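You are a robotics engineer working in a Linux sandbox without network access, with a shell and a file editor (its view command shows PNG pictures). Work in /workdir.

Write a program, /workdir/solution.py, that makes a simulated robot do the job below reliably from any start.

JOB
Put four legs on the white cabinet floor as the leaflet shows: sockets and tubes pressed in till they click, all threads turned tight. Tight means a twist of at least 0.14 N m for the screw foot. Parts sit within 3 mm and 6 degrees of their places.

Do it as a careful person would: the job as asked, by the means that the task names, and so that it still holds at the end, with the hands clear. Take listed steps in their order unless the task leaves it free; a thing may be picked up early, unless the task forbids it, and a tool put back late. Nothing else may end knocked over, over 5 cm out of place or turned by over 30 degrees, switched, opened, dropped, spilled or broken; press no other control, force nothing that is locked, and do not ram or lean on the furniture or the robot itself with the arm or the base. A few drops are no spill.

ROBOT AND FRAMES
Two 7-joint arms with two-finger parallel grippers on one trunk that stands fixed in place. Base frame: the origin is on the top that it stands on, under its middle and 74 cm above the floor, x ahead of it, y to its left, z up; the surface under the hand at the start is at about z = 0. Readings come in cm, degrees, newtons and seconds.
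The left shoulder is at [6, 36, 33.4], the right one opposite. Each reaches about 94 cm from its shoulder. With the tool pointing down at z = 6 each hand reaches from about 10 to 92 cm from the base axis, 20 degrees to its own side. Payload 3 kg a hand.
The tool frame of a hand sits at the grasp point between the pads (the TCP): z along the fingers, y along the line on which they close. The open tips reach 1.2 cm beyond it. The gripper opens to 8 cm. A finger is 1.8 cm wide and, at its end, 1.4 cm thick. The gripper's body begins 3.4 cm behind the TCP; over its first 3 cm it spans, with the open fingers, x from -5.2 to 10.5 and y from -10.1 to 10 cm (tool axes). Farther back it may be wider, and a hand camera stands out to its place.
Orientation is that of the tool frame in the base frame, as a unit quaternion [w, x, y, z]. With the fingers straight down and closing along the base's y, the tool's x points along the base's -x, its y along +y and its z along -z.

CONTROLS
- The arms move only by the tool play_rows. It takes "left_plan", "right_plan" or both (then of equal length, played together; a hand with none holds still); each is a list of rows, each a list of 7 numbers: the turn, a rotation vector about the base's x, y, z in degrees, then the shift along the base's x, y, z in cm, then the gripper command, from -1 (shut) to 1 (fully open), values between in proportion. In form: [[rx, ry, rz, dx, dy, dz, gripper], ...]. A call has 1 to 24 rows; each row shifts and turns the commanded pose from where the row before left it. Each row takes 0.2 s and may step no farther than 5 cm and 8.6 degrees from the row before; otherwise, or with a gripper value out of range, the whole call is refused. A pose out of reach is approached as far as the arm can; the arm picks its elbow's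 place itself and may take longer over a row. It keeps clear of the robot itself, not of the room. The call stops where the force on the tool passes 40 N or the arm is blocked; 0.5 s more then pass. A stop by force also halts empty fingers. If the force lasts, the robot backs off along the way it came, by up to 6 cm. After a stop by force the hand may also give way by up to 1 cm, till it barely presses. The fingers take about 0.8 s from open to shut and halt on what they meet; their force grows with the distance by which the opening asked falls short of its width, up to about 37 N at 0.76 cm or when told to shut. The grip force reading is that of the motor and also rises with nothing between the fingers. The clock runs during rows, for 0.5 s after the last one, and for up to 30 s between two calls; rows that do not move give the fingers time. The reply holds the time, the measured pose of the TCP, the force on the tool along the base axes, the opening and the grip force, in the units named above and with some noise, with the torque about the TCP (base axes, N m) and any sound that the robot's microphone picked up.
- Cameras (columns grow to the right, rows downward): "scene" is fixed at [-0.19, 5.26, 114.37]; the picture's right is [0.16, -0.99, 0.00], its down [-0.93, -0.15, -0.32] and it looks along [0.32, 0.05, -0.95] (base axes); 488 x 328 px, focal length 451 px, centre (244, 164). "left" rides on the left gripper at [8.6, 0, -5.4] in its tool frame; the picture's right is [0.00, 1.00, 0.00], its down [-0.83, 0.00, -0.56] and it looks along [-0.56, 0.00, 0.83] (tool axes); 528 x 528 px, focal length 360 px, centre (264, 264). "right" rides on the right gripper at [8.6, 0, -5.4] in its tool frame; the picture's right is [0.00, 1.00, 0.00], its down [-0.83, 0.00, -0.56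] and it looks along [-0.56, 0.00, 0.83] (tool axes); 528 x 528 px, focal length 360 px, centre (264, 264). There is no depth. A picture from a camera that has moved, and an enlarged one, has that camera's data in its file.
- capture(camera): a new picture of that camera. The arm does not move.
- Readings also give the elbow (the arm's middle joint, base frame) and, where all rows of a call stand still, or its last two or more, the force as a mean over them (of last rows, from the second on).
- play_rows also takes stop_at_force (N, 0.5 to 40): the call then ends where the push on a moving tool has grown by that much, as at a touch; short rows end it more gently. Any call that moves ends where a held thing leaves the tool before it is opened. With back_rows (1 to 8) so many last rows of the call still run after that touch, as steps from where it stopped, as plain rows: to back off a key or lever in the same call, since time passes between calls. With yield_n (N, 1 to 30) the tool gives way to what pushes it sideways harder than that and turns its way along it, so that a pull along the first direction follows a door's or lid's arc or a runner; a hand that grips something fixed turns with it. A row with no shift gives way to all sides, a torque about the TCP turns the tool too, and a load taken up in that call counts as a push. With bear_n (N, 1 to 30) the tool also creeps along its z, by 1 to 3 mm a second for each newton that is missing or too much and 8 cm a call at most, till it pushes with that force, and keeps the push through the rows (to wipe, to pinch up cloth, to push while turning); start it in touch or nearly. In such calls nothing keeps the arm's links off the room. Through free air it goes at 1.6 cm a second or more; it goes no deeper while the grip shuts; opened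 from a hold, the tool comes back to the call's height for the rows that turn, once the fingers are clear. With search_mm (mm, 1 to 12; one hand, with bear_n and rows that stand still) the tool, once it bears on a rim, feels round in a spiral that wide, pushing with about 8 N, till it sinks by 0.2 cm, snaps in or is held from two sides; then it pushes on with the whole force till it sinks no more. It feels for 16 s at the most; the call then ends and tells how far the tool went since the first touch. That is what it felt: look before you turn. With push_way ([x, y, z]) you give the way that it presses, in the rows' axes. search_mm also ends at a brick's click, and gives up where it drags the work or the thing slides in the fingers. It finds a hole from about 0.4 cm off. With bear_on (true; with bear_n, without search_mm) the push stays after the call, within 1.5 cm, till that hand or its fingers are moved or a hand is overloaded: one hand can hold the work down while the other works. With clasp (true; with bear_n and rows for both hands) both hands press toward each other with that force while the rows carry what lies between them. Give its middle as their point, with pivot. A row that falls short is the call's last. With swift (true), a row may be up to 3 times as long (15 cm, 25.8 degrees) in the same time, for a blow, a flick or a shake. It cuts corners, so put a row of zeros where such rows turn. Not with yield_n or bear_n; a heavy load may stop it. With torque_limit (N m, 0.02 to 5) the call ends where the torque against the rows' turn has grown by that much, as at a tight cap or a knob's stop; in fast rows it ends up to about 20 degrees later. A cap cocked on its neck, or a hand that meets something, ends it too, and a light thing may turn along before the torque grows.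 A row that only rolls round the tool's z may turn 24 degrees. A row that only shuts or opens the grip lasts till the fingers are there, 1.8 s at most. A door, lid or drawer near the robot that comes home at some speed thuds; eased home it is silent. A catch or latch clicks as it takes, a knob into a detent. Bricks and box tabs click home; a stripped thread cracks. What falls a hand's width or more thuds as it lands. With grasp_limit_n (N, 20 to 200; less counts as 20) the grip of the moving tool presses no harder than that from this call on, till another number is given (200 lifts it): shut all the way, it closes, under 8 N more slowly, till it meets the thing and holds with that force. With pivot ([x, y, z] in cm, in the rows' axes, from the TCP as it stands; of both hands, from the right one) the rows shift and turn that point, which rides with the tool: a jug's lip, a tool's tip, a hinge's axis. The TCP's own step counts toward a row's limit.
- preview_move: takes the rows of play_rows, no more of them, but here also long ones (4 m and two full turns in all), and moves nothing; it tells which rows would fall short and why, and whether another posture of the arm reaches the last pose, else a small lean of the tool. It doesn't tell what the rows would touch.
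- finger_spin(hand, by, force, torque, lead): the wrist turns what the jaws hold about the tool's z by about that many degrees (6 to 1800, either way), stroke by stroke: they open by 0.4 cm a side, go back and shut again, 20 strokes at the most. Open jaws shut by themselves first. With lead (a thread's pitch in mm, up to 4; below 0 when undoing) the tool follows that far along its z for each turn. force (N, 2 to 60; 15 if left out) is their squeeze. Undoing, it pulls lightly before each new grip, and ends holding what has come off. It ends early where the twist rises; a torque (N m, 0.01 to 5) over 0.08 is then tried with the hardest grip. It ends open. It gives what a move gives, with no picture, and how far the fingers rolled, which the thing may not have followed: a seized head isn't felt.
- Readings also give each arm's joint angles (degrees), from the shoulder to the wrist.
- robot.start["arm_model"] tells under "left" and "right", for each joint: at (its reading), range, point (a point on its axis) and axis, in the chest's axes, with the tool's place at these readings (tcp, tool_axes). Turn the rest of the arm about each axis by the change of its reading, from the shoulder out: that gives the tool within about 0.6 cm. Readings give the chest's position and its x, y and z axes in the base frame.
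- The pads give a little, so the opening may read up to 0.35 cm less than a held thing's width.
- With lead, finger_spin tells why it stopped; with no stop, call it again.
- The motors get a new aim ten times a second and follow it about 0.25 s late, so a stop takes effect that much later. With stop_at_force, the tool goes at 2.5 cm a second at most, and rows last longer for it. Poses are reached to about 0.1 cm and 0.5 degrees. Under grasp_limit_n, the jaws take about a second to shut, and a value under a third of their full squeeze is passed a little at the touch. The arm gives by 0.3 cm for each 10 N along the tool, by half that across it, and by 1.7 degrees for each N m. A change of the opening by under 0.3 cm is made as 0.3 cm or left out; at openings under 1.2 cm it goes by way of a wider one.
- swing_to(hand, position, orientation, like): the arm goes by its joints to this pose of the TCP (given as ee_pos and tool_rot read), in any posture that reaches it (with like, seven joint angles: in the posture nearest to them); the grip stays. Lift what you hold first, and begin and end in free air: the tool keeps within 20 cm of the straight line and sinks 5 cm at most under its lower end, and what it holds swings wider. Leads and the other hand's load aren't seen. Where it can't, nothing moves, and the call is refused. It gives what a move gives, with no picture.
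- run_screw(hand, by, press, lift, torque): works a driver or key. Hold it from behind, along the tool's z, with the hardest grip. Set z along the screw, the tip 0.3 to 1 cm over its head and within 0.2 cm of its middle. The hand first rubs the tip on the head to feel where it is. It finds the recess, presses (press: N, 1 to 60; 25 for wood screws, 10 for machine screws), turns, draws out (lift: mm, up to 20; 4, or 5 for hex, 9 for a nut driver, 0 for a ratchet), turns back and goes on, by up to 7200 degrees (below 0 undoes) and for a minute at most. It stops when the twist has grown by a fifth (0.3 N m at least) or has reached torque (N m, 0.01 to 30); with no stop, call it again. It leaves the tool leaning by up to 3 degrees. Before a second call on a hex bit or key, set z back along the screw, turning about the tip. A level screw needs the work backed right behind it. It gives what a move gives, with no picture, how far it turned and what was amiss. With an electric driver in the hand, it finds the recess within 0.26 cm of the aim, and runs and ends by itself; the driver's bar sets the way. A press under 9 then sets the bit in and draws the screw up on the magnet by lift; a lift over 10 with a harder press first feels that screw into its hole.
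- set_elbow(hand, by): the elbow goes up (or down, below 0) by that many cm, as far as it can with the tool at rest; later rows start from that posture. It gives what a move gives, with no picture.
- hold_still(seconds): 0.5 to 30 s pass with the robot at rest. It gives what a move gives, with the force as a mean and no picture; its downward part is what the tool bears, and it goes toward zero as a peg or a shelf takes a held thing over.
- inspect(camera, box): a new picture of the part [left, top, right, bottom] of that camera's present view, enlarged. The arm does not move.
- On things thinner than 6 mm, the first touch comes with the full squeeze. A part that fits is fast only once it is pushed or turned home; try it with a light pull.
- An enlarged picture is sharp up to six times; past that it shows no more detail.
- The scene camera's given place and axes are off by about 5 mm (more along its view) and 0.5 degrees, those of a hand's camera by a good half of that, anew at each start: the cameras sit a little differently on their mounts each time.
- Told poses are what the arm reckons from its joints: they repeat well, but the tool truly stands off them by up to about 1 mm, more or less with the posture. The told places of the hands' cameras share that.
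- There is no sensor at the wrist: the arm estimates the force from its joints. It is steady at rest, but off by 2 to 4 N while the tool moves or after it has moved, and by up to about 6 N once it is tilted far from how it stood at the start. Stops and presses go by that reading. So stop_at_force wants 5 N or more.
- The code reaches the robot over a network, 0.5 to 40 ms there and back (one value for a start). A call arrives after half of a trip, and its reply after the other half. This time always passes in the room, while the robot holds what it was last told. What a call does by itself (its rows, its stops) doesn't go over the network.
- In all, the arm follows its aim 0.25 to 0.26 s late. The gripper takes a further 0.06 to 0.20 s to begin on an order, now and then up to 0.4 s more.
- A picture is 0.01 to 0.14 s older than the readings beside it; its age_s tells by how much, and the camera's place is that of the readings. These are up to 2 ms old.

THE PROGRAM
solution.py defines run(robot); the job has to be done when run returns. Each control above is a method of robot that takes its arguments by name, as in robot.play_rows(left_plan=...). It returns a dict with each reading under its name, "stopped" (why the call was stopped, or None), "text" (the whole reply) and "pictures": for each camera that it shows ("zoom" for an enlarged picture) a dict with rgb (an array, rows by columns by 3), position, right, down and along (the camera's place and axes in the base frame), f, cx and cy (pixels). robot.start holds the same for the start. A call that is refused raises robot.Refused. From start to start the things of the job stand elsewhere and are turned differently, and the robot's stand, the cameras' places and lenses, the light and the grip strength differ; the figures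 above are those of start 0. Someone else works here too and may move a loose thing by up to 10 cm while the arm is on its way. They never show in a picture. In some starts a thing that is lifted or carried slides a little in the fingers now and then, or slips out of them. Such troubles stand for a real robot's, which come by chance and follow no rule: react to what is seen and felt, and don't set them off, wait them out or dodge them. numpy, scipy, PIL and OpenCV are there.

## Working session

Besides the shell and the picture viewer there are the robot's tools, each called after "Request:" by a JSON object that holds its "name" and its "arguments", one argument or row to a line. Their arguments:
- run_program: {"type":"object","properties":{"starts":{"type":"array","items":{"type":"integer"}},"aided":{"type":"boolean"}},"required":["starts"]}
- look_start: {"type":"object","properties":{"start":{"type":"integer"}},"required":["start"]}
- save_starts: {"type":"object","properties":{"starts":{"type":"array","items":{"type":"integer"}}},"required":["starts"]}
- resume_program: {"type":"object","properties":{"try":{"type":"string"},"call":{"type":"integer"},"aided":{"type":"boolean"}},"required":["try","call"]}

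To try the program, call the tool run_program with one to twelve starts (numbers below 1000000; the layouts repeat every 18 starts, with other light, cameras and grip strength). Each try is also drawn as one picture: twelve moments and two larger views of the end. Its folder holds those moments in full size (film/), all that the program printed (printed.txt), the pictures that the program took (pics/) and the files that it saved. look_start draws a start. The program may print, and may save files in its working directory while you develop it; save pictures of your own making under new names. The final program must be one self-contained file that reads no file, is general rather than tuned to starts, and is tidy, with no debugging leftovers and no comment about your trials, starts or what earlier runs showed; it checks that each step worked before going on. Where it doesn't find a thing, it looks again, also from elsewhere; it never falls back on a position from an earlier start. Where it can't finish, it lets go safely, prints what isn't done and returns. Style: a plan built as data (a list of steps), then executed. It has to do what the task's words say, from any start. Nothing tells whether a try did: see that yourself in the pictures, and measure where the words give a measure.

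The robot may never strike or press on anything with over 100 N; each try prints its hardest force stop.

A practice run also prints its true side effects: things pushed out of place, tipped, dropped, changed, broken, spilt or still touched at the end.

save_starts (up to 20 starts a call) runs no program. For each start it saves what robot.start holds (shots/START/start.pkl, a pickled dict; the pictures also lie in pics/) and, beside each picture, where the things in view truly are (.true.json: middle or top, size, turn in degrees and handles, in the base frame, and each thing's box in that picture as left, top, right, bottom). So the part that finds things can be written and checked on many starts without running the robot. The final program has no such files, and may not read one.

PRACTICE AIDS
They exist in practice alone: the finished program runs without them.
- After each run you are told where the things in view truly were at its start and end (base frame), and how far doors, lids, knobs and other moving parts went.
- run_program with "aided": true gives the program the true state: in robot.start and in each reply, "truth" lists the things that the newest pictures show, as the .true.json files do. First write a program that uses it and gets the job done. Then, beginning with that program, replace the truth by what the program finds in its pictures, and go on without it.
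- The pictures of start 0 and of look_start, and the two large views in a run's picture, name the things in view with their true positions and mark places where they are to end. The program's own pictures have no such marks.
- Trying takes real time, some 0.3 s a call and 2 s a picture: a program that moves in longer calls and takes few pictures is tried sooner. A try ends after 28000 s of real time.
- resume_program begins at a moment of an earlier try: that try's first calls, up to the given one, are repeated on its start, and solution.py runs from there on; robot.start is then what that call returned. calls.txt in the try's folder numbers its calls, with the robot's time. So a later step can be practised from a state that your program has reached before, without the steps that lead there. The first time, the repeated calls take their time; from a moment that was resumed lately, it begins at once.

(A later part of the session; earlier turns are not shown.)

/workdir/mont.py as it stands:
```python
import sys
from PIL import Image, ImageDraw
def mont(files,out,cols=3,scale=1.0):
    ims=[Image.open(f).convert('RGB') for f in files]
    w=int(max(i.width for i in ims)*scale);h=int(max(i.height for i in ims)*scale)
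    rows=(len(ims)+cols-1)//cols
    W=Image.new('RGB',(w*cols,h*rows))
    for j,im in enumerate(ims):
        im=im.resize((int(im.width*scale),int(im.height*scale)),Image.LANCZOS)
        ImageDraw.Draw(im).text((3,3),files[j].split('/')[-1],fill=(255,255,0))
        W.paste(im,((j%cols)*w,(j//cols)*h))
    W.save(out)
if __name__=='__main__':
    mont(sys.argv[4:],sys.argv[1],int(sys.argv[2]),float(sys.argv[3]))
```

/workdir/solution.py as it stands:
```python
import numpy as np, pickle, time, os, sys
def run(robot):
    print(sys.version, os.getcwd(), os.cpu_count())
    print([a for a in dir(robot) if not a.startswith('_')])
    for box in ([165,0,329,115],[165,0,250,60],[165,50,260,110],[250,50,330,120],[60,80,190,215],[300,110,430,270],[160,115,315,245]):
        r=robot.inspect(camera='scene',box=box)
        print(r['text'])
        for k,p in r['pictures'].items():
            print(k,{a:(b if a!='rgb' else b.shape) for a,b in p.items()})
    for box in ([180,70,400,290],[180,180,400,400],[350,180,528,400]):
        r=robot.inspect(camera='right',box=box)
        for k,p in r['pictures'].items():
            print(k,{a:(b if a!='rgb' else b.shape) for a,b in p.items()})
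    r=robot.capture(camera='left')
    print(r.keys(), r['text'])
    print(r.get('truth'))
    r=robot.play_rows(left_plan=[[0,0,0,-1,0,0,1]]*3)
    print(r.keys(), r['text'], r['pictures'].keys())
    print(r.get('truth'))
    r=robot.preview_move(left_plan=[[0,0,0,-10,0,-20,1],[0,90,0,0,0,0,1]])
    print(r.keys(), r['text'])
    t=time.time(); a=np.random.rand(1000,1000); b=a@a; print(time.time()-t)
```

View /workdir/pics/a.png

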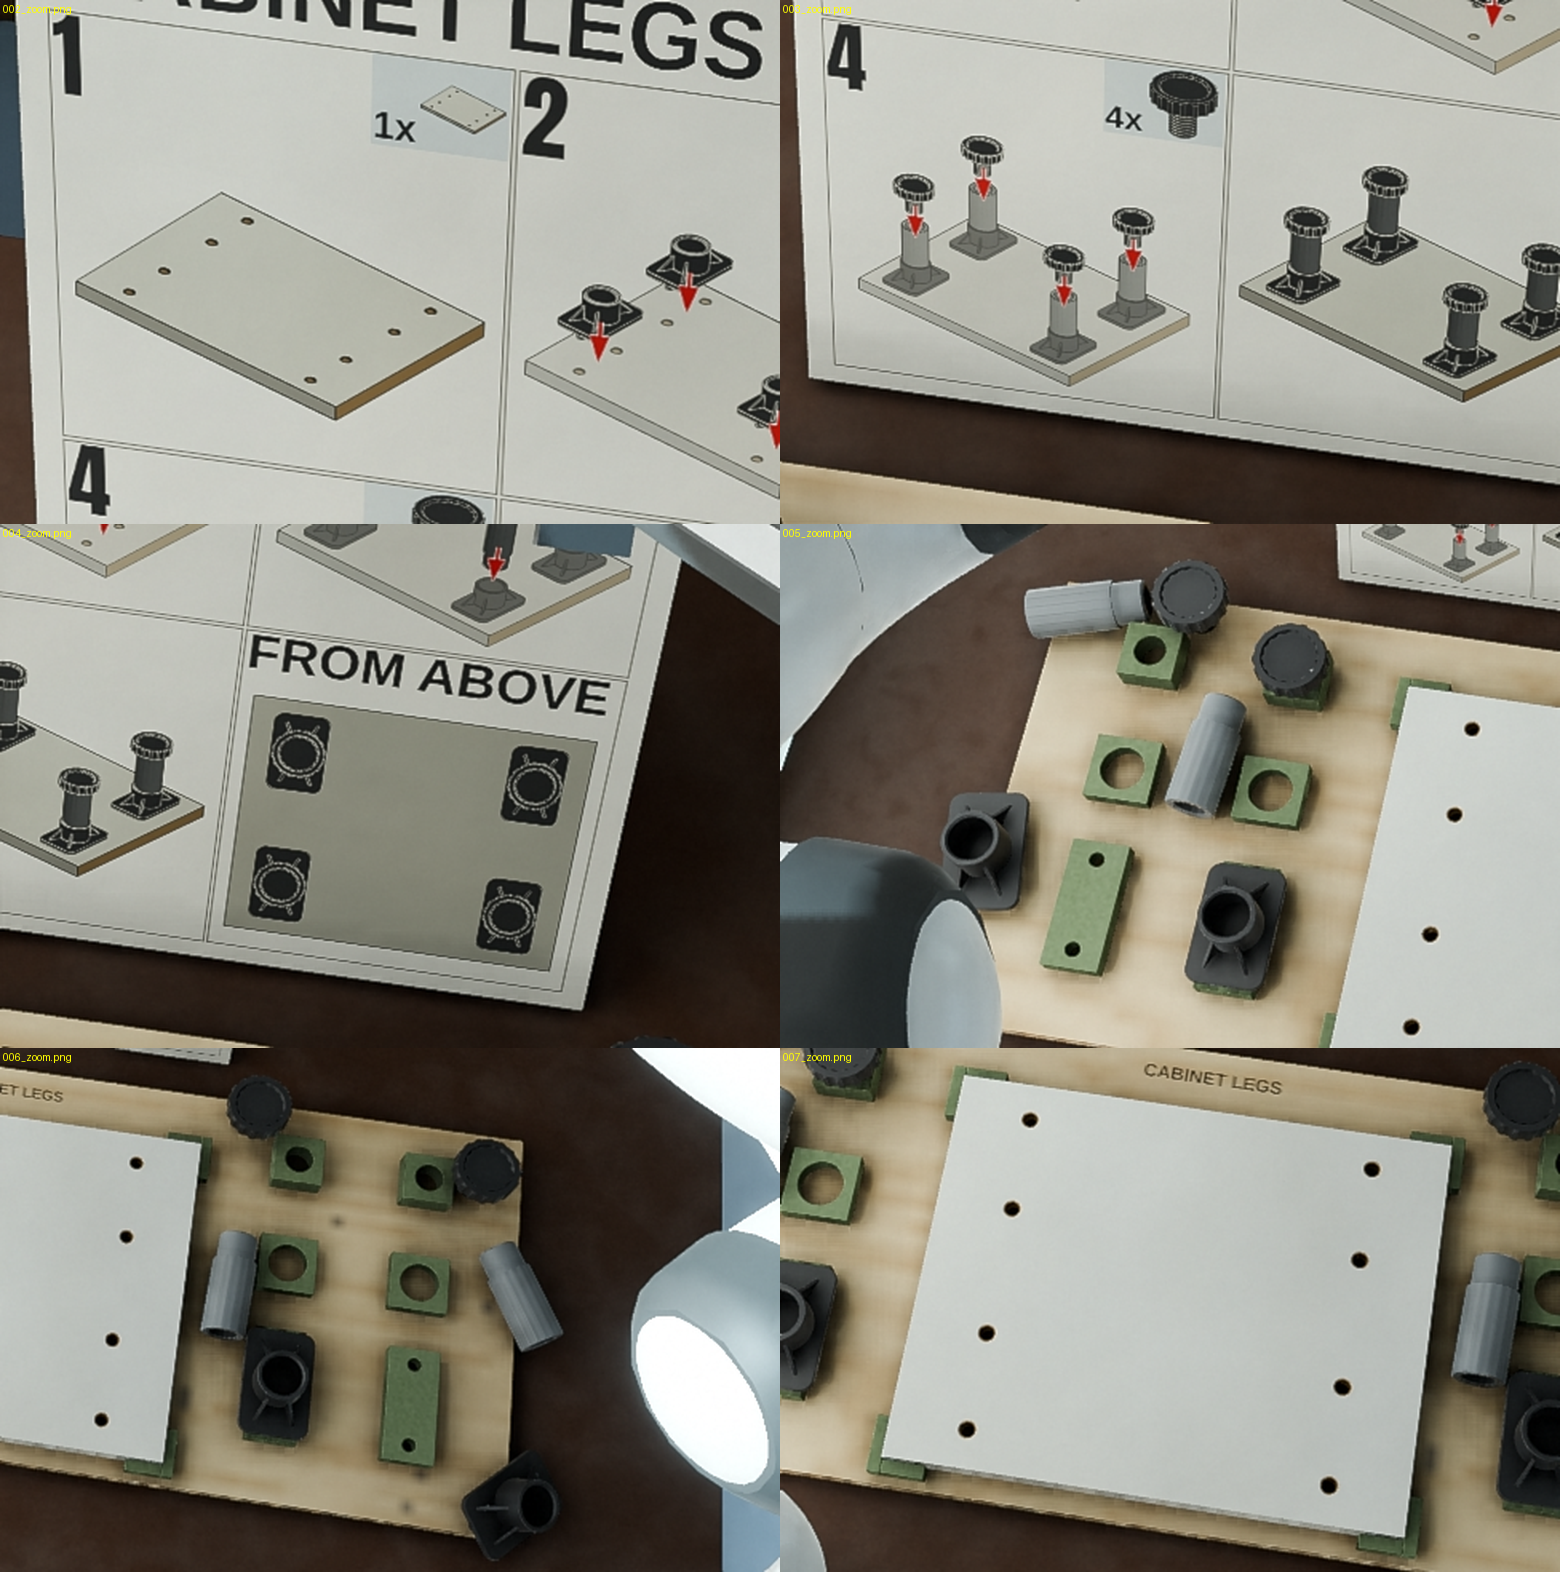

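View /workdir/pics/b.png

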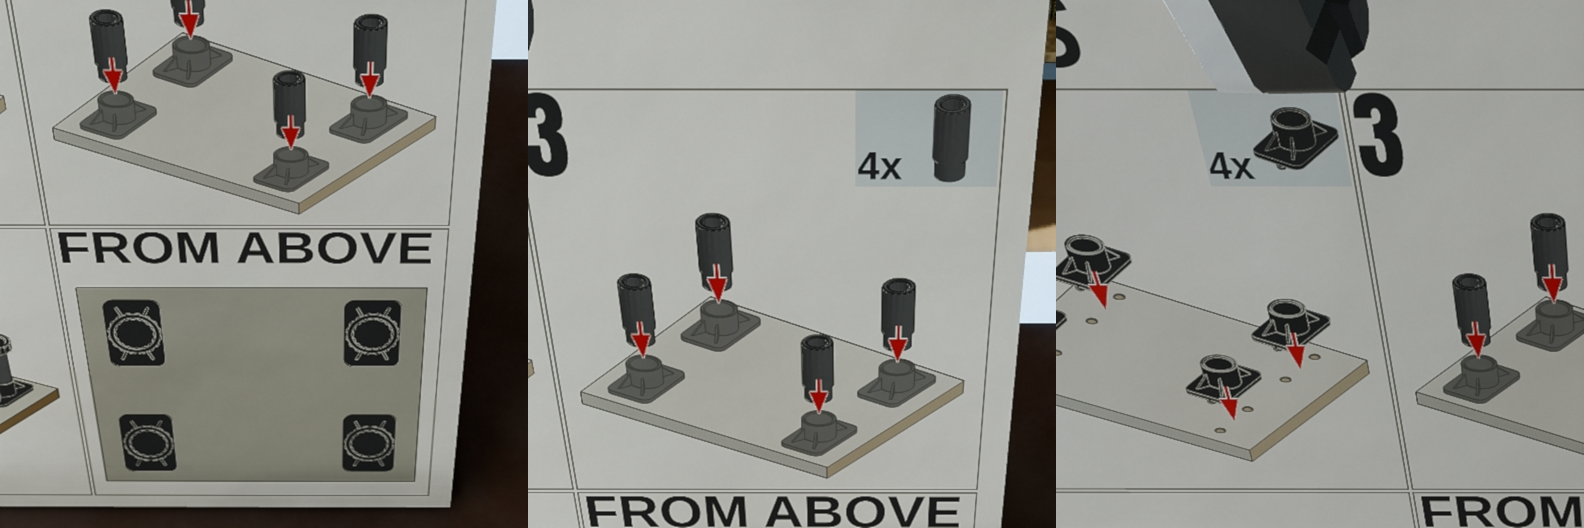

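```bash
cd /workdir; mkdir -p dev; cat > dev/base0.py <<'E'
import numpy as np, pickle, time, os, sys
from scipy.spatial.transform import Rotation as Rot
DOWN=np.array([[-1.,0,0],[0,1,0],[0,0,-1]])
def rv(v): return Rot.from_rotvec(np.radians(v)).as_matrix()
def down(yaw=0,pitch=0): return rv([0,0,yaw])@rv([0,pitch,0])@DOWN
class Arm:
    def __init__(s,robot,side):
        s.robot=robot; s.side=side; s.read(robot.start); s.g=1.0
    def read(s,r):
        s.r=r
        s.p=np.array(r[s.side+'_ee_pos']); q=r[s.side+'_tool_rot']
        s.R=Rot.from_quat([q[1],q[2],q[3],q[0]]).as_matrix()
        s.F=np.array(r[s.side+'_ft_force']); s.T=np.array(r[s.side+'_wrist_torque']); s.w=r[s.side+'_opening']
    def play(s,rows,**k):
        r=s.robot.play_rows(**{s.side+'_plan':[list(map(float,x)) for x in rows]},**k)
        s.read(r)
        if r['stopped']: print('stopped',r['stopped'])
        return r
    def go(s,p=None,R=None,g=None,step=4.5,ang=8,**k):
        p=s.p if p is None else np.array(p,float); R=s.R if R is None else R
        if g is not None: s.g=g
        d=p-s.p; w=np.degrees(Rot.from_matrix(R@s.R.T).as_rotvec())
        n=int(max(1,np.ceil(np.linalg.norm(d)/step),np.ceil(np.linalg.norm(w)/ang)))
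        rows=[list(w/n)+list(d/n)+[s.g]]*n
        while rows:
            r=s.play(rows[:24],**k); rows=rows[24:]
            if r['stopped']: break
        return r
    def show(s,tag=''):
        print(tag,s.side,'p',s.p,'R',np.round(np.degrees(Rot.from_matrix(s.R@DOWN.T).as_rotvec()),2),'F',s.F,'T',s.T,'w',s.w,'gf',s.r[s.side+'_grasp_force'],'q',s.r[s.side+'_joint angles'],'t',s.r['time'])
    def cap(s): return s.robot.capture(camera=s.side)['pictures'][s.side]
    def zoom(s,P,rad):
        c=s.p+s.R@[8.6,0,-5.4]; v=s.R.T@(np.array(P)-c)
        z=v@[-.56,0,.83]; u=264+360.3*v[1]/z; w=264+360.3*(v@[-.83,0,-.56])/z; h=max(360.3*rad/z,44)
        u=np.clip(u,h,528-h); w=np.clip(w,h,528-h)
        return s.robot.inspect(camera=s.side,box=[int(u-h),int(w-h),int(u+h),int(w+h)])['pictures']['zoom']
    def look(s,P,yaw,elev,dist):
        # camera axis points at P from the elevation
        R=down(yaw,elev-56)
        al=R@np.array([-.56,0,.83]); c=np.array(P)-dist*al
        return s.go(c-R@[8.6,0,-5.4],R)
E
cat dev/base0.py > solution.py; cat >> solution.py <<'E'
def run(robot):
    L=Arm(robot,'left'); R=Arm(robot,'right')
    P=[30.6,54.7,3.6]
    for yaw,el,d in ((0,90,28),(0,56,25),(45,45,28),(90,45,28),(90,35,33)):
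        L.look(P,yaw,el,d); L.show(); L.zoom(P,5.5)
    P=[39.7,41.2,3.2]
    for yaw,el,d in ((0,90,28),(0,50,25),(90,60,25)):
        L.look(P,yaw,el,d); L.show(); L.zoom(P,5.5)
    P=[50.4,44.5,3.8]
    for yaw,el,d in ((0,90,28),(0,50,25)):
        L.look(P,yaw,el,d); L.show(); L.zoom(P,4)
    L.go([35,40,30],down())
    P=[21.6,-31.5,2.8]
    for yaw,el,d in ((0,90,28),(-45,70,28),(-90,50,28)):
        R.look(P,yaw,el,d); R.show(); R.zoom(P,5.5)
    # look at the other gripper
    L.go([38,22,25],down(0))
    R.look([38,22,27],90,20,32); R.show(); R.cap(); R.zoom([38,22,26],6)
    L.go(R=down(-90)); R.cap(); R.zoom([38,22,26],7)
    L.go(g=-1); L.go(); L.show(); R.cap(); R.zoom([38,22,26],7); L.cap()
    L.go(g=-0.1); L.go(); L.show(); R.cap(); R.zoom([38,22,26],7); L.cap()
E
```

```text
(no output)
```

Request:
{"name": "run_program", "arguments": {
  "starts": [0]
}}

```text
start 0: the program ran to its end; ended at 38 s after 44 calls; force stops 0; side effects: none; picture: runs/004_start0/film.png
truly, at the start (base frame, cm): leg socket middle [28.0, 36.5, 3.8], turned -90.0 degrees; leg socket middle [30.6, 54.7, 3.6], turned -80.0 degrees; leg socket middle [28.0, -12.5, 3.8], turned -90.0 degrees; leg socket middle [21.6, -31.5, 2.8], turned -142.0 degrees; leg tube middle [39.7, 41.2, 3.2], turned -91.0 degrees; leg tube middle [49.4, 52.1, 3.2], turned -163.0 degrees; leg tube middle [35.3, -8.2, 3.2], turned 72.0 degrees; leg tube middle [38.0, -30.7, 3.2], turned 117.0 degrees; screw foot middle [46.7, 36.5, 3.8], turned -90.0 degrees; screw foot middle [50.4, 44.5, 3.8], turned -137.0 degrees; screw foot middle [49.9, -8.6, 3.8], turned 95.0 degrees; screw foot middle [47.2, -27.0, 3.8], turned 122.0 degrees; leg leaflet middle [65.4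, 14.8, 13.3], turned -90.0 degrees; cabinet floor middle [33.7, 12.0, 2.4], turned -90.0 degrees; leg kit board middle [35.5, 12.0, 1.8], turned -90.0 degrees
truly, at the end (base frame, cm): leg socket middle [28.0, 36.5, 3.8], turned -90.0 degrees; leg socket middle [30.6, 54.7, 3.6], turned -80.0 degrees; leg socket middle [28.0, -12.5, 3.8], turned -90.0 degrees; leg socket middle [21.6, -31.5, 2.8], turned -142.0 degrees; leg tube middle [39.7, 41.2, 3.2], turned -91.0 degrees; leg tube middle [49.4, 52.1, 3.2], turned -163.0 degrees; leg tube middle [35.3, -8.2, 3.2], turned 72.0 degrees; leg tube middle [38.0, -30.7, 3.2], turned 117.0 degrees; screw foot middle [46.7, 36.5, 3.8], turned -90.0 degrees; screw foot middle [50.4, 44.5, 3.8], turned -137.0 degrees; screw foot middle [47.2, -27.0, 3.8], turned 122.0 degrees; cabinet floor middle [33.7, 12.0, 2.4], turned -90.0 degrees; leg kit board middle [35.5, 12.0, 1.8], turned -90.0 degrees; leg leaflet middle [65.4, 14.8, 13.3], turned -90.0 degrees
.1  -0.02] w 7.99 gf 0.0 q [-19.2, -7.6, -6.5, 142.9, -15.0, 76.3, -17.7] t 1.6
 left p [25.28 54.65 18.87] R [ 0.11 -0.11  0.  ] F [ 1.2 -0.8  0. ] T [-0.04  0.05 -0.01] w 7.99 gf 0.0 q [2.4, -61.1, -61.2, 173.2, -58.3, 64.5, -4.2] t 3.6
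 left p [25.23 54.3  18.86] R [ 0.34 -0.34  2.18] F [-0.9  0.4 -0.2] T [-0.11 -0.16 -0.01] w 7.99 gf 0.0 q [3.2, -64.2, -62.5, 173.7, -60.3, 66.8, -0.4] t 4.4
 left p [25.23 54.3  18.86] R [ 0.34 -0.34  2.64] F [0.1 1.4 0.3] T [-0.27 -0.08 -0.02] w 7.99 gf 0.1 q [3.6, -64.8, -62.9, 173.7, -60.8, 67.4, 0.4] t 5.2
 left p [25.23 54.3  18.86] R [ 0.34 -0.34  2.64] F [-0.1  1.4  0.4] T [-0.27 -0.09  0.  ] w 7.99 gf 0.1 q [3.6, -64.8, -62.9, 173.7, -60.8, 67.4, 0.4] t 6.0
 left p [43.84 41.12 21.96] R [-0.12 33.94  0.  ] F [ 0.  -1.6 -1.2] T [ 0.09  0.08 -0.15] w 7.99 gf 0.1 q [92.4, -10.4, -97.3, 132.4, -11.5, 81.0, 3.4] t 8.1
 left p [33.54 41.23 18.3 ] R [ 0.11 -3.32  0.34] F [ 0.5  0.2 -1.3] T [0.03 0.   0.03] w 7.99 gf 0.0 q [32.5, -54.3, -59.6, 173.9, -58.0, 54.7, 27.6] t 10.0
 left p [39.72 36.93 18.89] R [-3.31  3.31 89.71] F [0.6 1.2 0.1] T [-0.29  0.06  0.  ] w 7.99 gf 0.0 q [40.2, -31.2, -50.4, 164.6, -30.3, 41.1, 108.0] t 13.0
 left p [54.4  44.54 22.44] R [-0.35 34.19  0.23] F [ 1.4  1.  -1.7] T [-0.13  0.12  0.13] w 7.99 gf 0.1 q [113.3, -40.2, -110.8, 106.7, -31.5, 96.5, 16.8] t 16.0
 left p [43.45 44.35 18.47] R [ 0.34 -6.42 -0.23] F [ 1.8 -0.1  1.4] T [-0.06  0.09  0.1 ] w 7.99 gf 0.0 q [50.5, -36.8, -71.9, 158.3, -54.7, 41.9, 24.8] t 17.8
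 right p [ 25.6  -31.39  21.58] R [ 0.23 33.94  0.12] F [-1.4  1.8  2. ] T [-0.27 -0.12  0.05] w 7.99 gf 0.0 q [14.3, -30.5, -6.2, 165.2, 2.6, 78.7, 8.5] t 21.9
 right p [ 22.69 -30.6   21.67] R [  2.67  24.17 -22.89] F [-2.1  2.3  2.4] T [-0.33 -0.17  0.13] w 7.99 gf 0.1 q [-30.3, -62.6, 43.4, 173.7, 38.3, 91.2, -1.7] t 23.9
 right p [ 22.67 -30.52  21.68] R [  2.56  23.48 -23.48] F [-2.8  2.3  1.4] T [-0.34 -0.25  0.03] w 7.99 gf 0.1 q [-30.5, -64.0, 44.2, 173.9, 39.2, 91.7, -1.5] t 24.7
 right p [38.1   1.94 38.68] R [ 28.14 -27.76  87.15] F [-1.7  0.3 -0.7] T [ 0.   -0.06 -0.17] w 7.99 gf 0.0 q [-10.5, -32.6, 47.0, 138.2, 64.3, 59.8, -86.9] t 30.0
 left p [38.06 21.95 24.97] R [ -0.     0.13 -90.08] F [-0.6  1.7  0.5] T [-0.18 -0.07  0.04] w 0.0 gf 28.4 q [77.1, -46.4, -54.8, 157.4, -42.3, 61.7, -33.9] t 35.2
 left p [38.06 21.95 24.97] R [ -0.     0.13 -90.08] F [-0.5  1.6  0.4] T [-0.15 -0.05  0.02] w 3.6 gf 0.0 q [77.1, -46.4, -54.8, 157.4, -42.3, 61.7, -33.9] t 37.5
```

```bash
cd /workdir; P=runs/004_start0/pics; ls $P/*.png; python3 mont.py pics/a.png 3 1 $(ls $P/*zoom.png | head -9); python3 mont.py pics/b.png 3 1 $(ls $P/*zoom.png | tail -n +10); python3 mont.py pics/c.png 3 1 $(ls $P/*left.png $P/*right.png | grep -v 000_)
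```

```text
runs/004_start0/pics/000_left.png
runs/004_start0/pics/000_right.png
runs/004_start0/pics/000_scene.png
runs/004_start0/pics/002_zoom.png
runs/004_start0/pics/004_zoom.png
runs/004_start0/pics/006_zoom.png
runs/004_start0/pics/009_zoom.png
runs/004_start0/pics/011_zoom.png
runs/004_start0/pics/013_zoom.png
runs/004_start0/pics/015_zoom.png
runs/004_start0/pics/018_zoom.png
runs/004_start0/pics/020_zoom.png
runs/004_start0/pics/022_zoom.png
runs/004_start0/pics/026_zoom.png
runs/004_start0/pics/028_zoom.png
runs/004_start0/pics/031_zoom.png
runs/004_start0/pics/035_right.png
runs/004_start0/pics/036_zoom.png
runs/004_start0/pics/038_right.png
runs/004_start0/pics/039_zoom.png
runs/004_start0/pics/043_right.png
runs/004_start0/pics/044_zoom.png
runs/004_start0/pics/045_left.png
runs/004_start0/pics/048_right.png
runs/004_start0/pics/049_zoom.png
runs/004_start0/pics/050_left.png
```

View /workdir/pics/a.png

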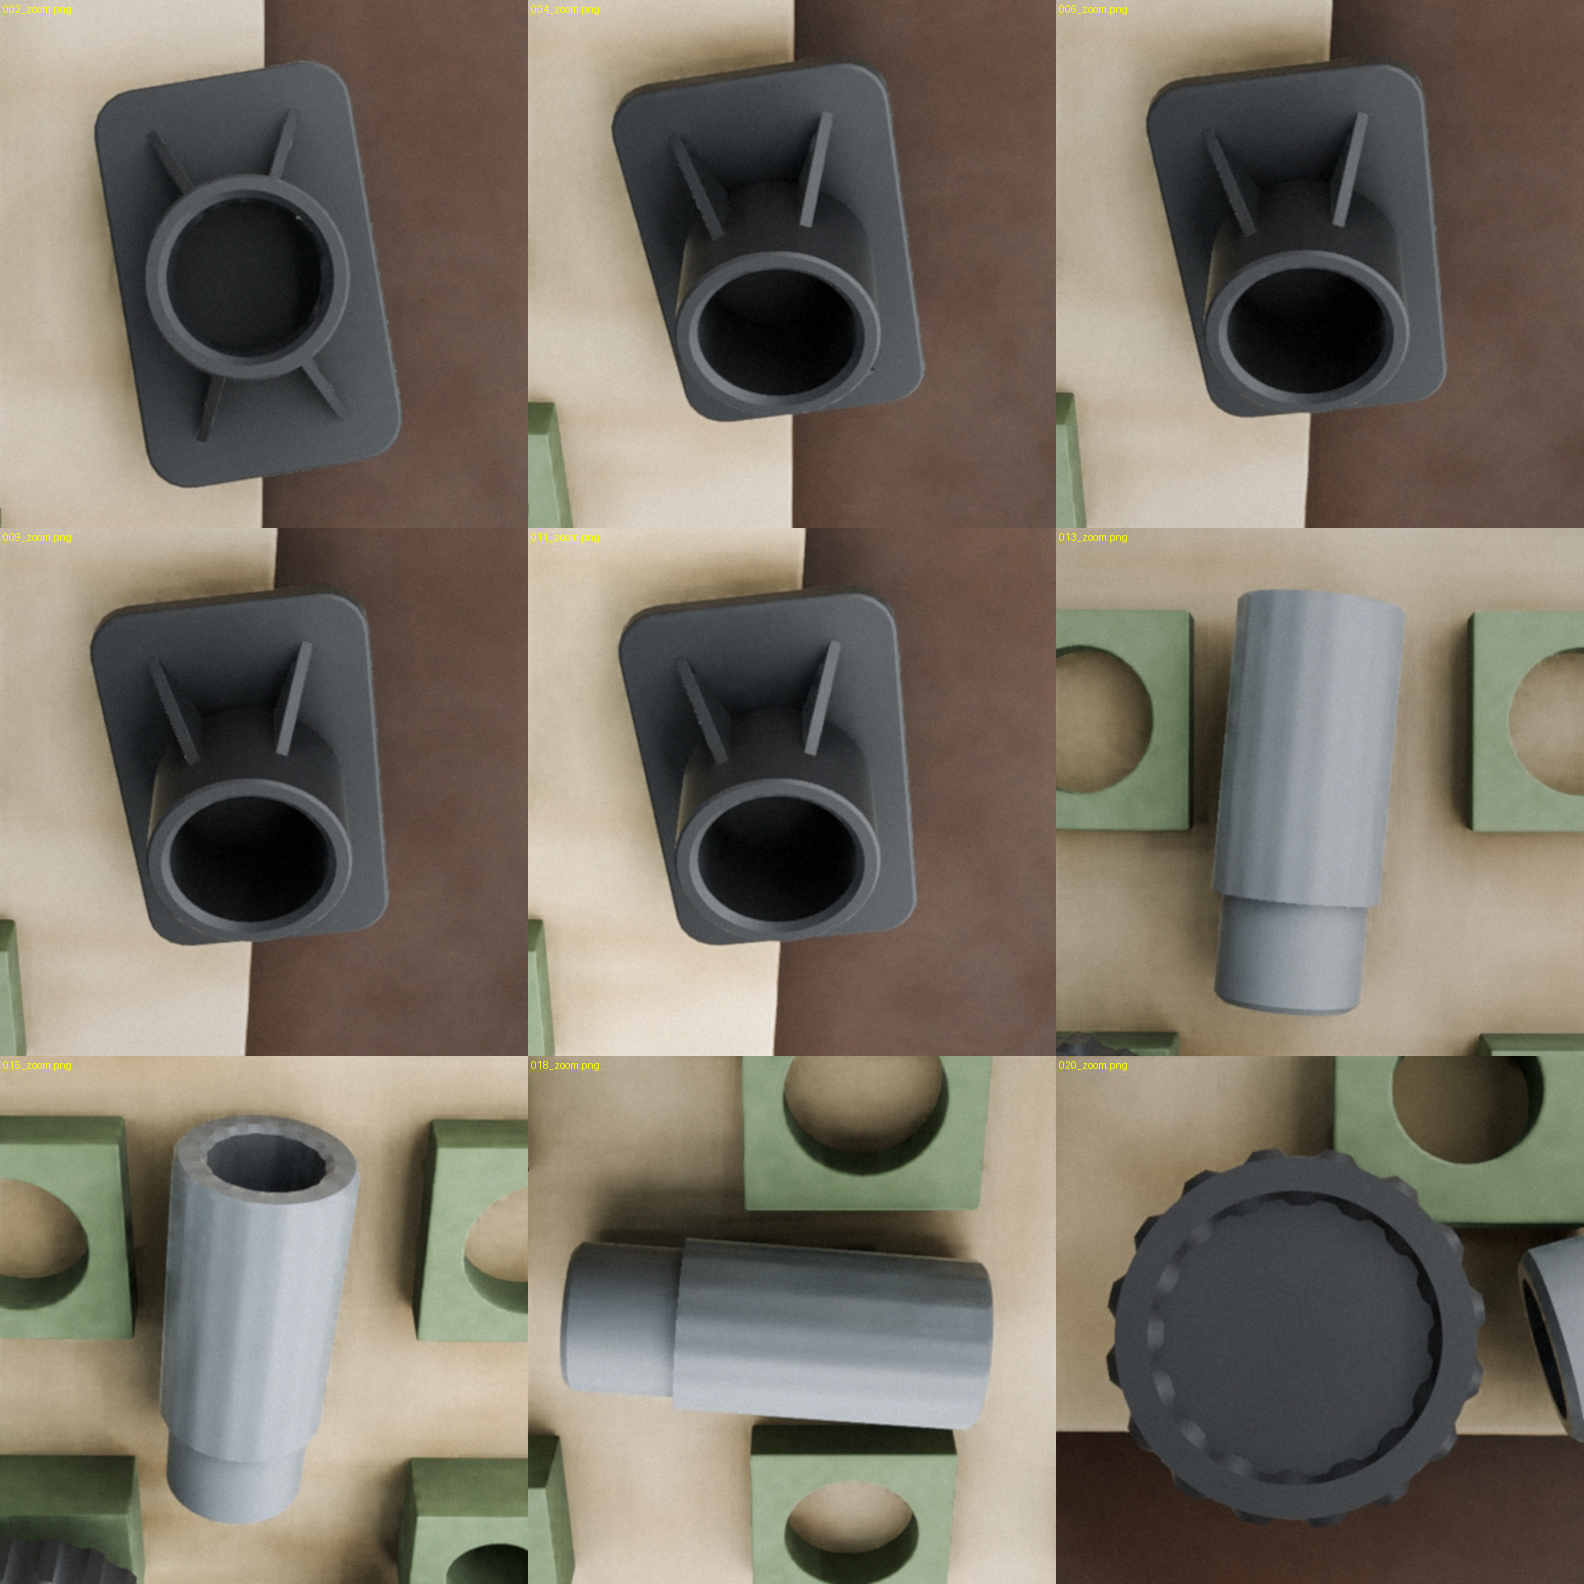

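View /workdir/pics/b.png

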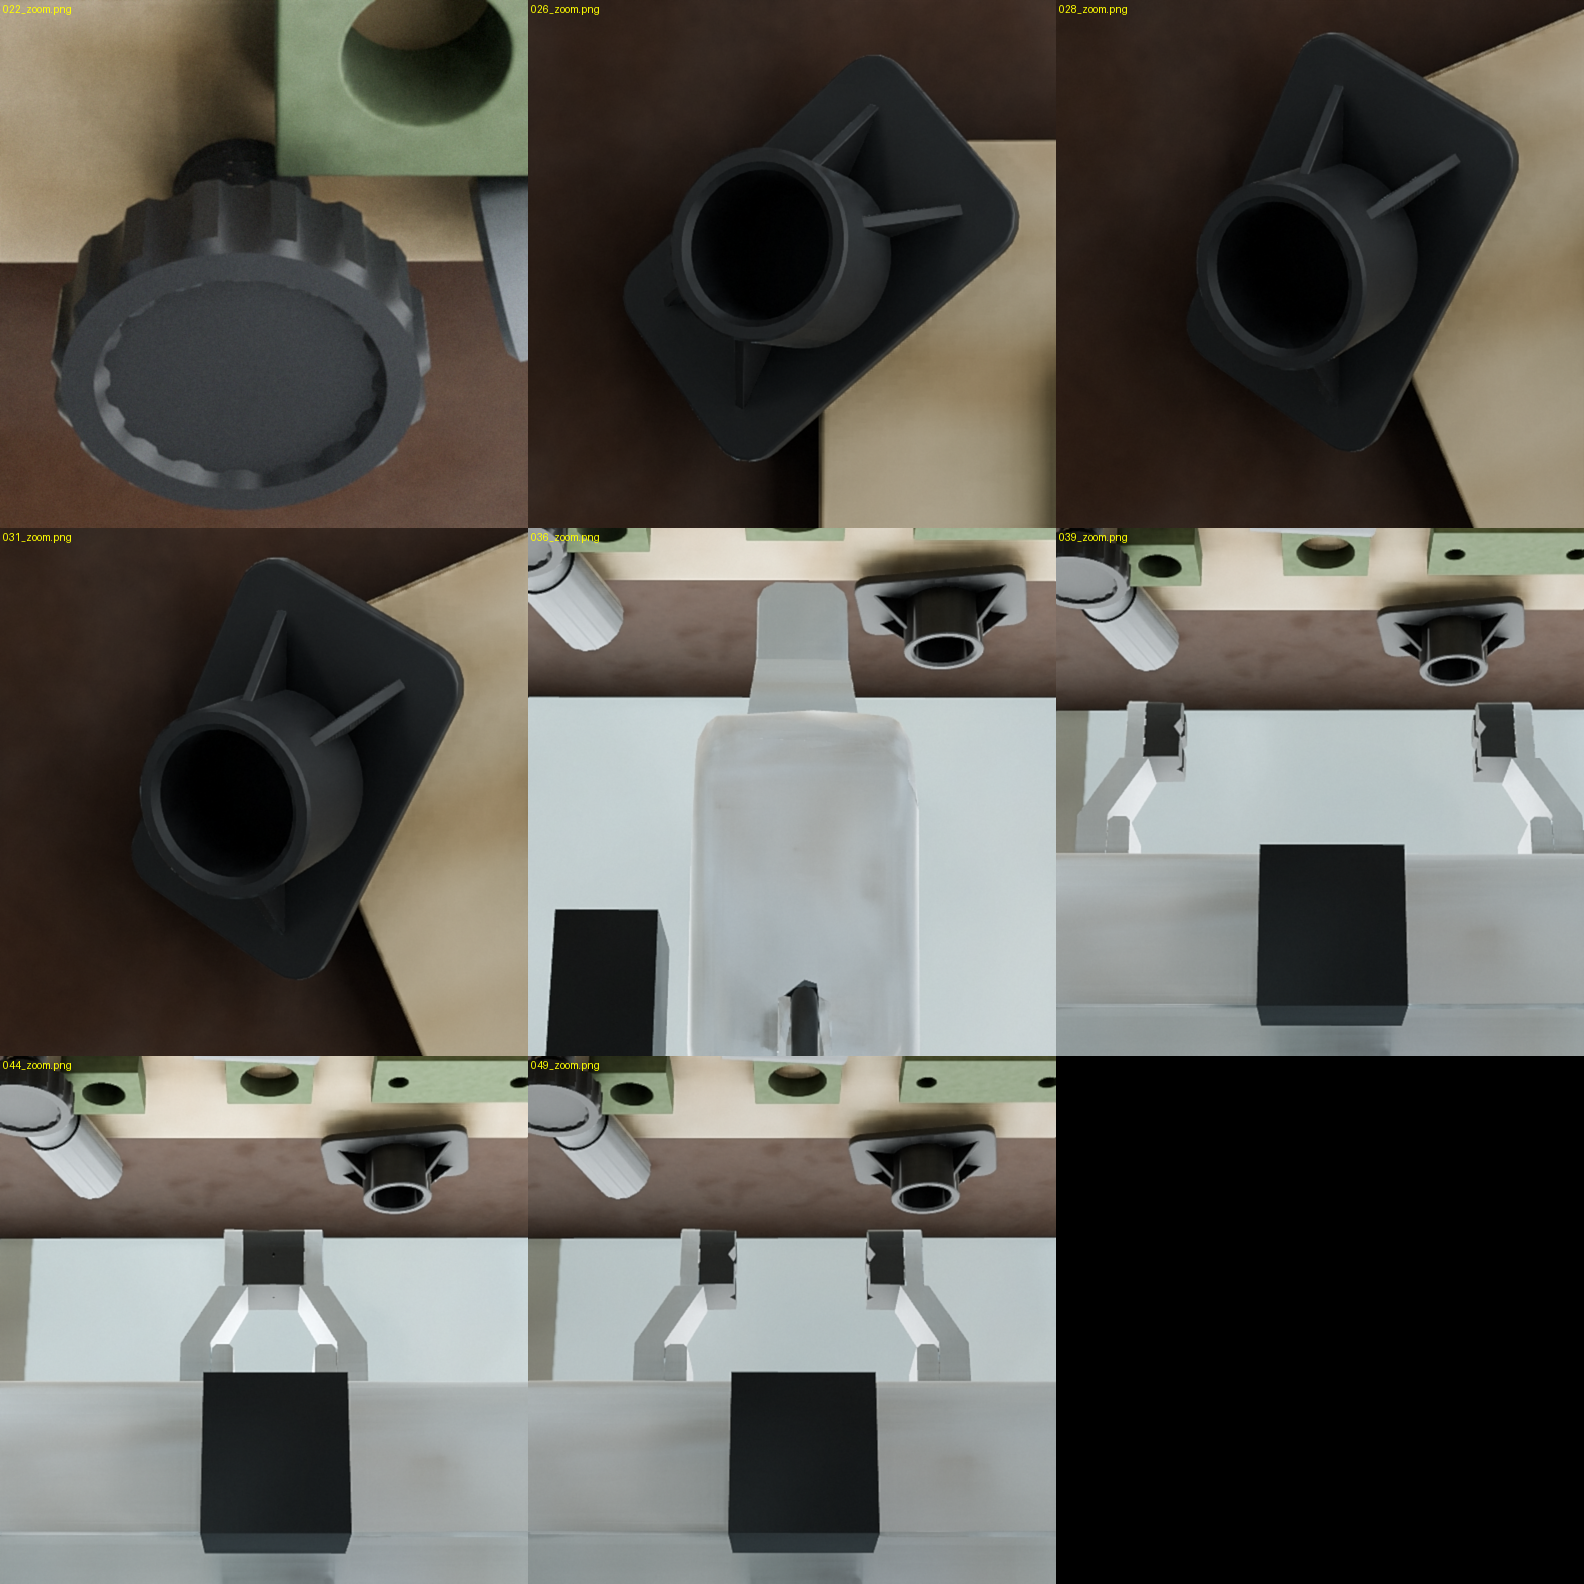

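View /workdir/pics/c.png

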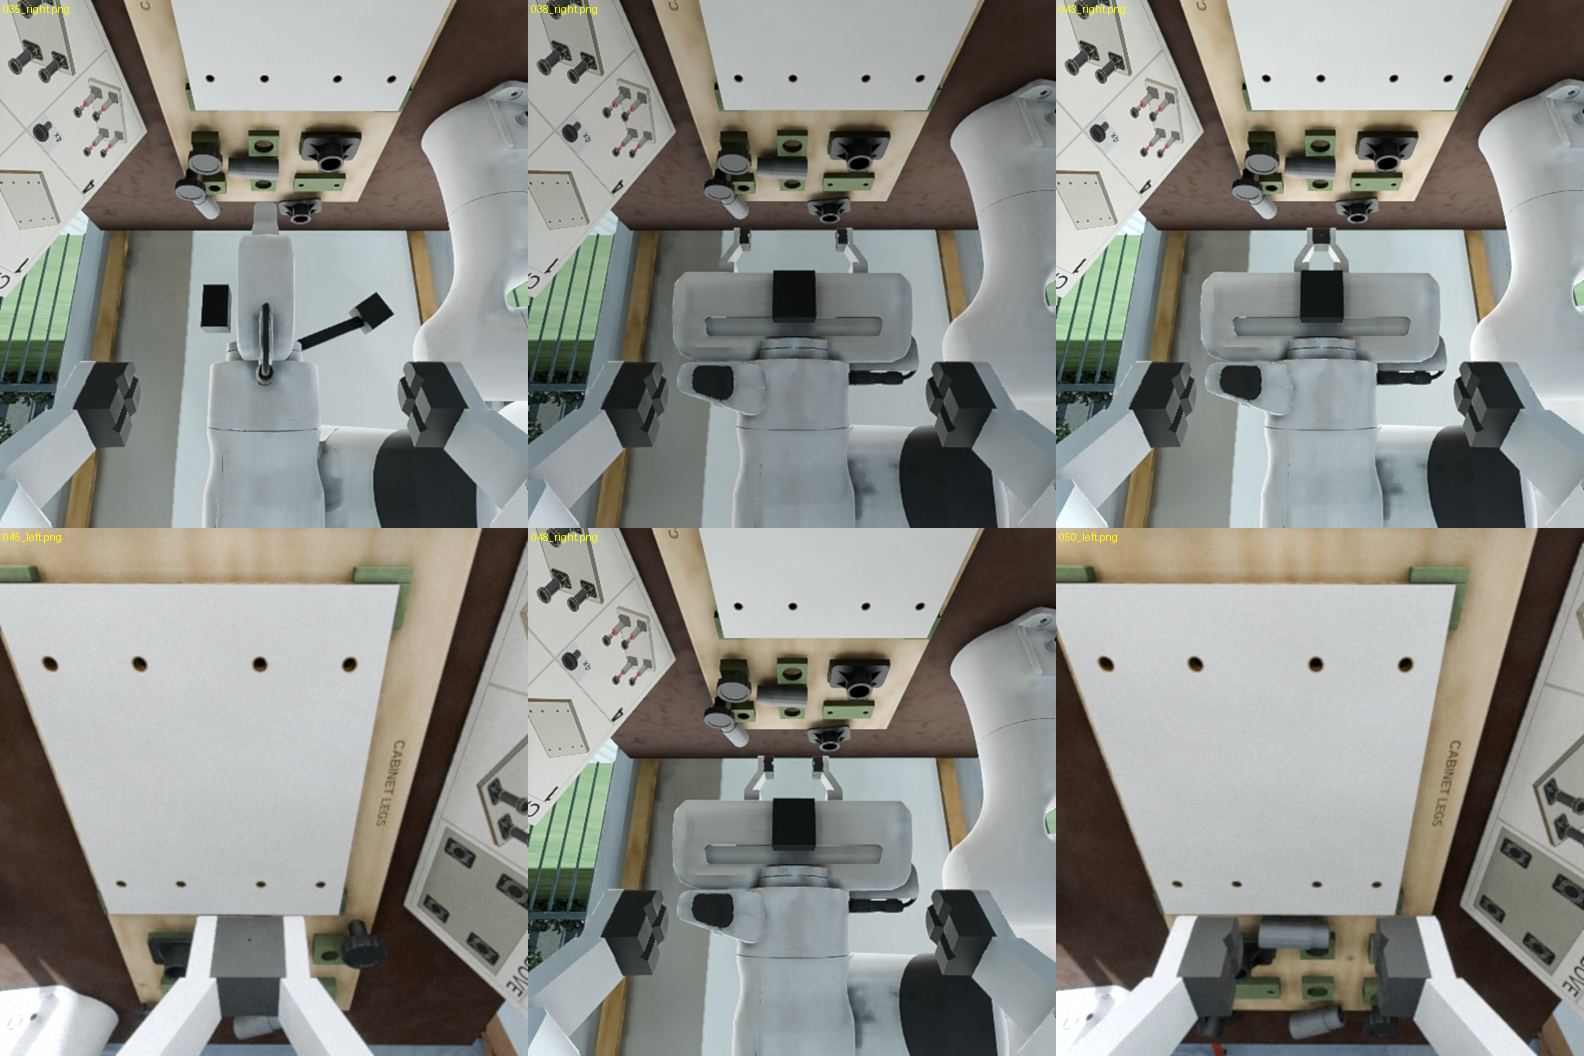

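View /workdir/runs/004_start0/film.png

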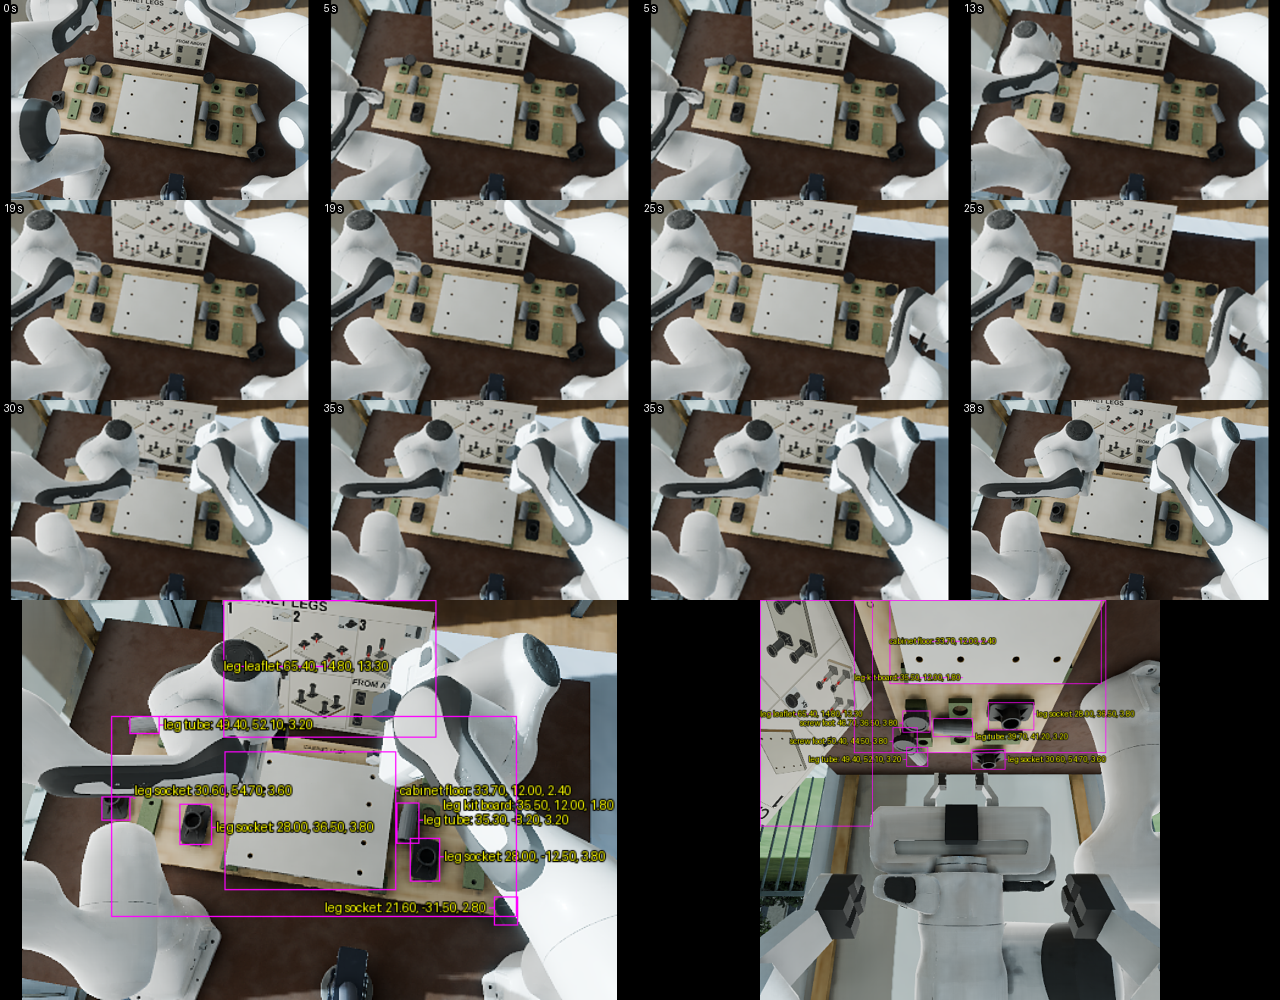

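Request:
{"name": "save_starts", "arguments": {
  "starts": [18,20,27,29,31,45,47,49,63,65,67]
}}

```text
shots/18: start.pkl, pics/000_scene.true.json, pics/000_right.true.json, pics/000_left.true.json
shots/20: start.pkl, pics/000_scene.true.json, pics/000_right.true.json, pics/000_left.true.json
shots/27: start.pkl, pics/000_scene.true.json, pics/000_right.true.json, pics/000_left.true.json
shots/29: start.pkl, pics/000_scene.true.json, pics/000_right.true.json, pics/000_left.true.json
shots/31: start.pkl, pics/000_scene.true.json, pics/000_right.true.json, pics/000_left.true.json
shots/45: start.pkl, pics/000_scene.true.json, pics/000_right.true.json, pics/000_left.true.json
shots/47: start.pkl, pics/000_scene.true.json, pics/000_right.true.json, pics/000_left.true.json
shots/49: start.pkl, pics/000_scene.true.json, pics/000_right.true.json, pics/000_left.true.json
shots/63: start.pkl, pics/000_scene.true.json, pics/000_right.true.json, pics/000_left.true.json
shots/65: start.pkl, pics/000_scene.true.json, pics/000_right.true.json, pics/000_left.true.json
shots/67: start.pkl, pics/000_scene.true.json, pics/000_right.true.json, pics/000_left.true.json
```

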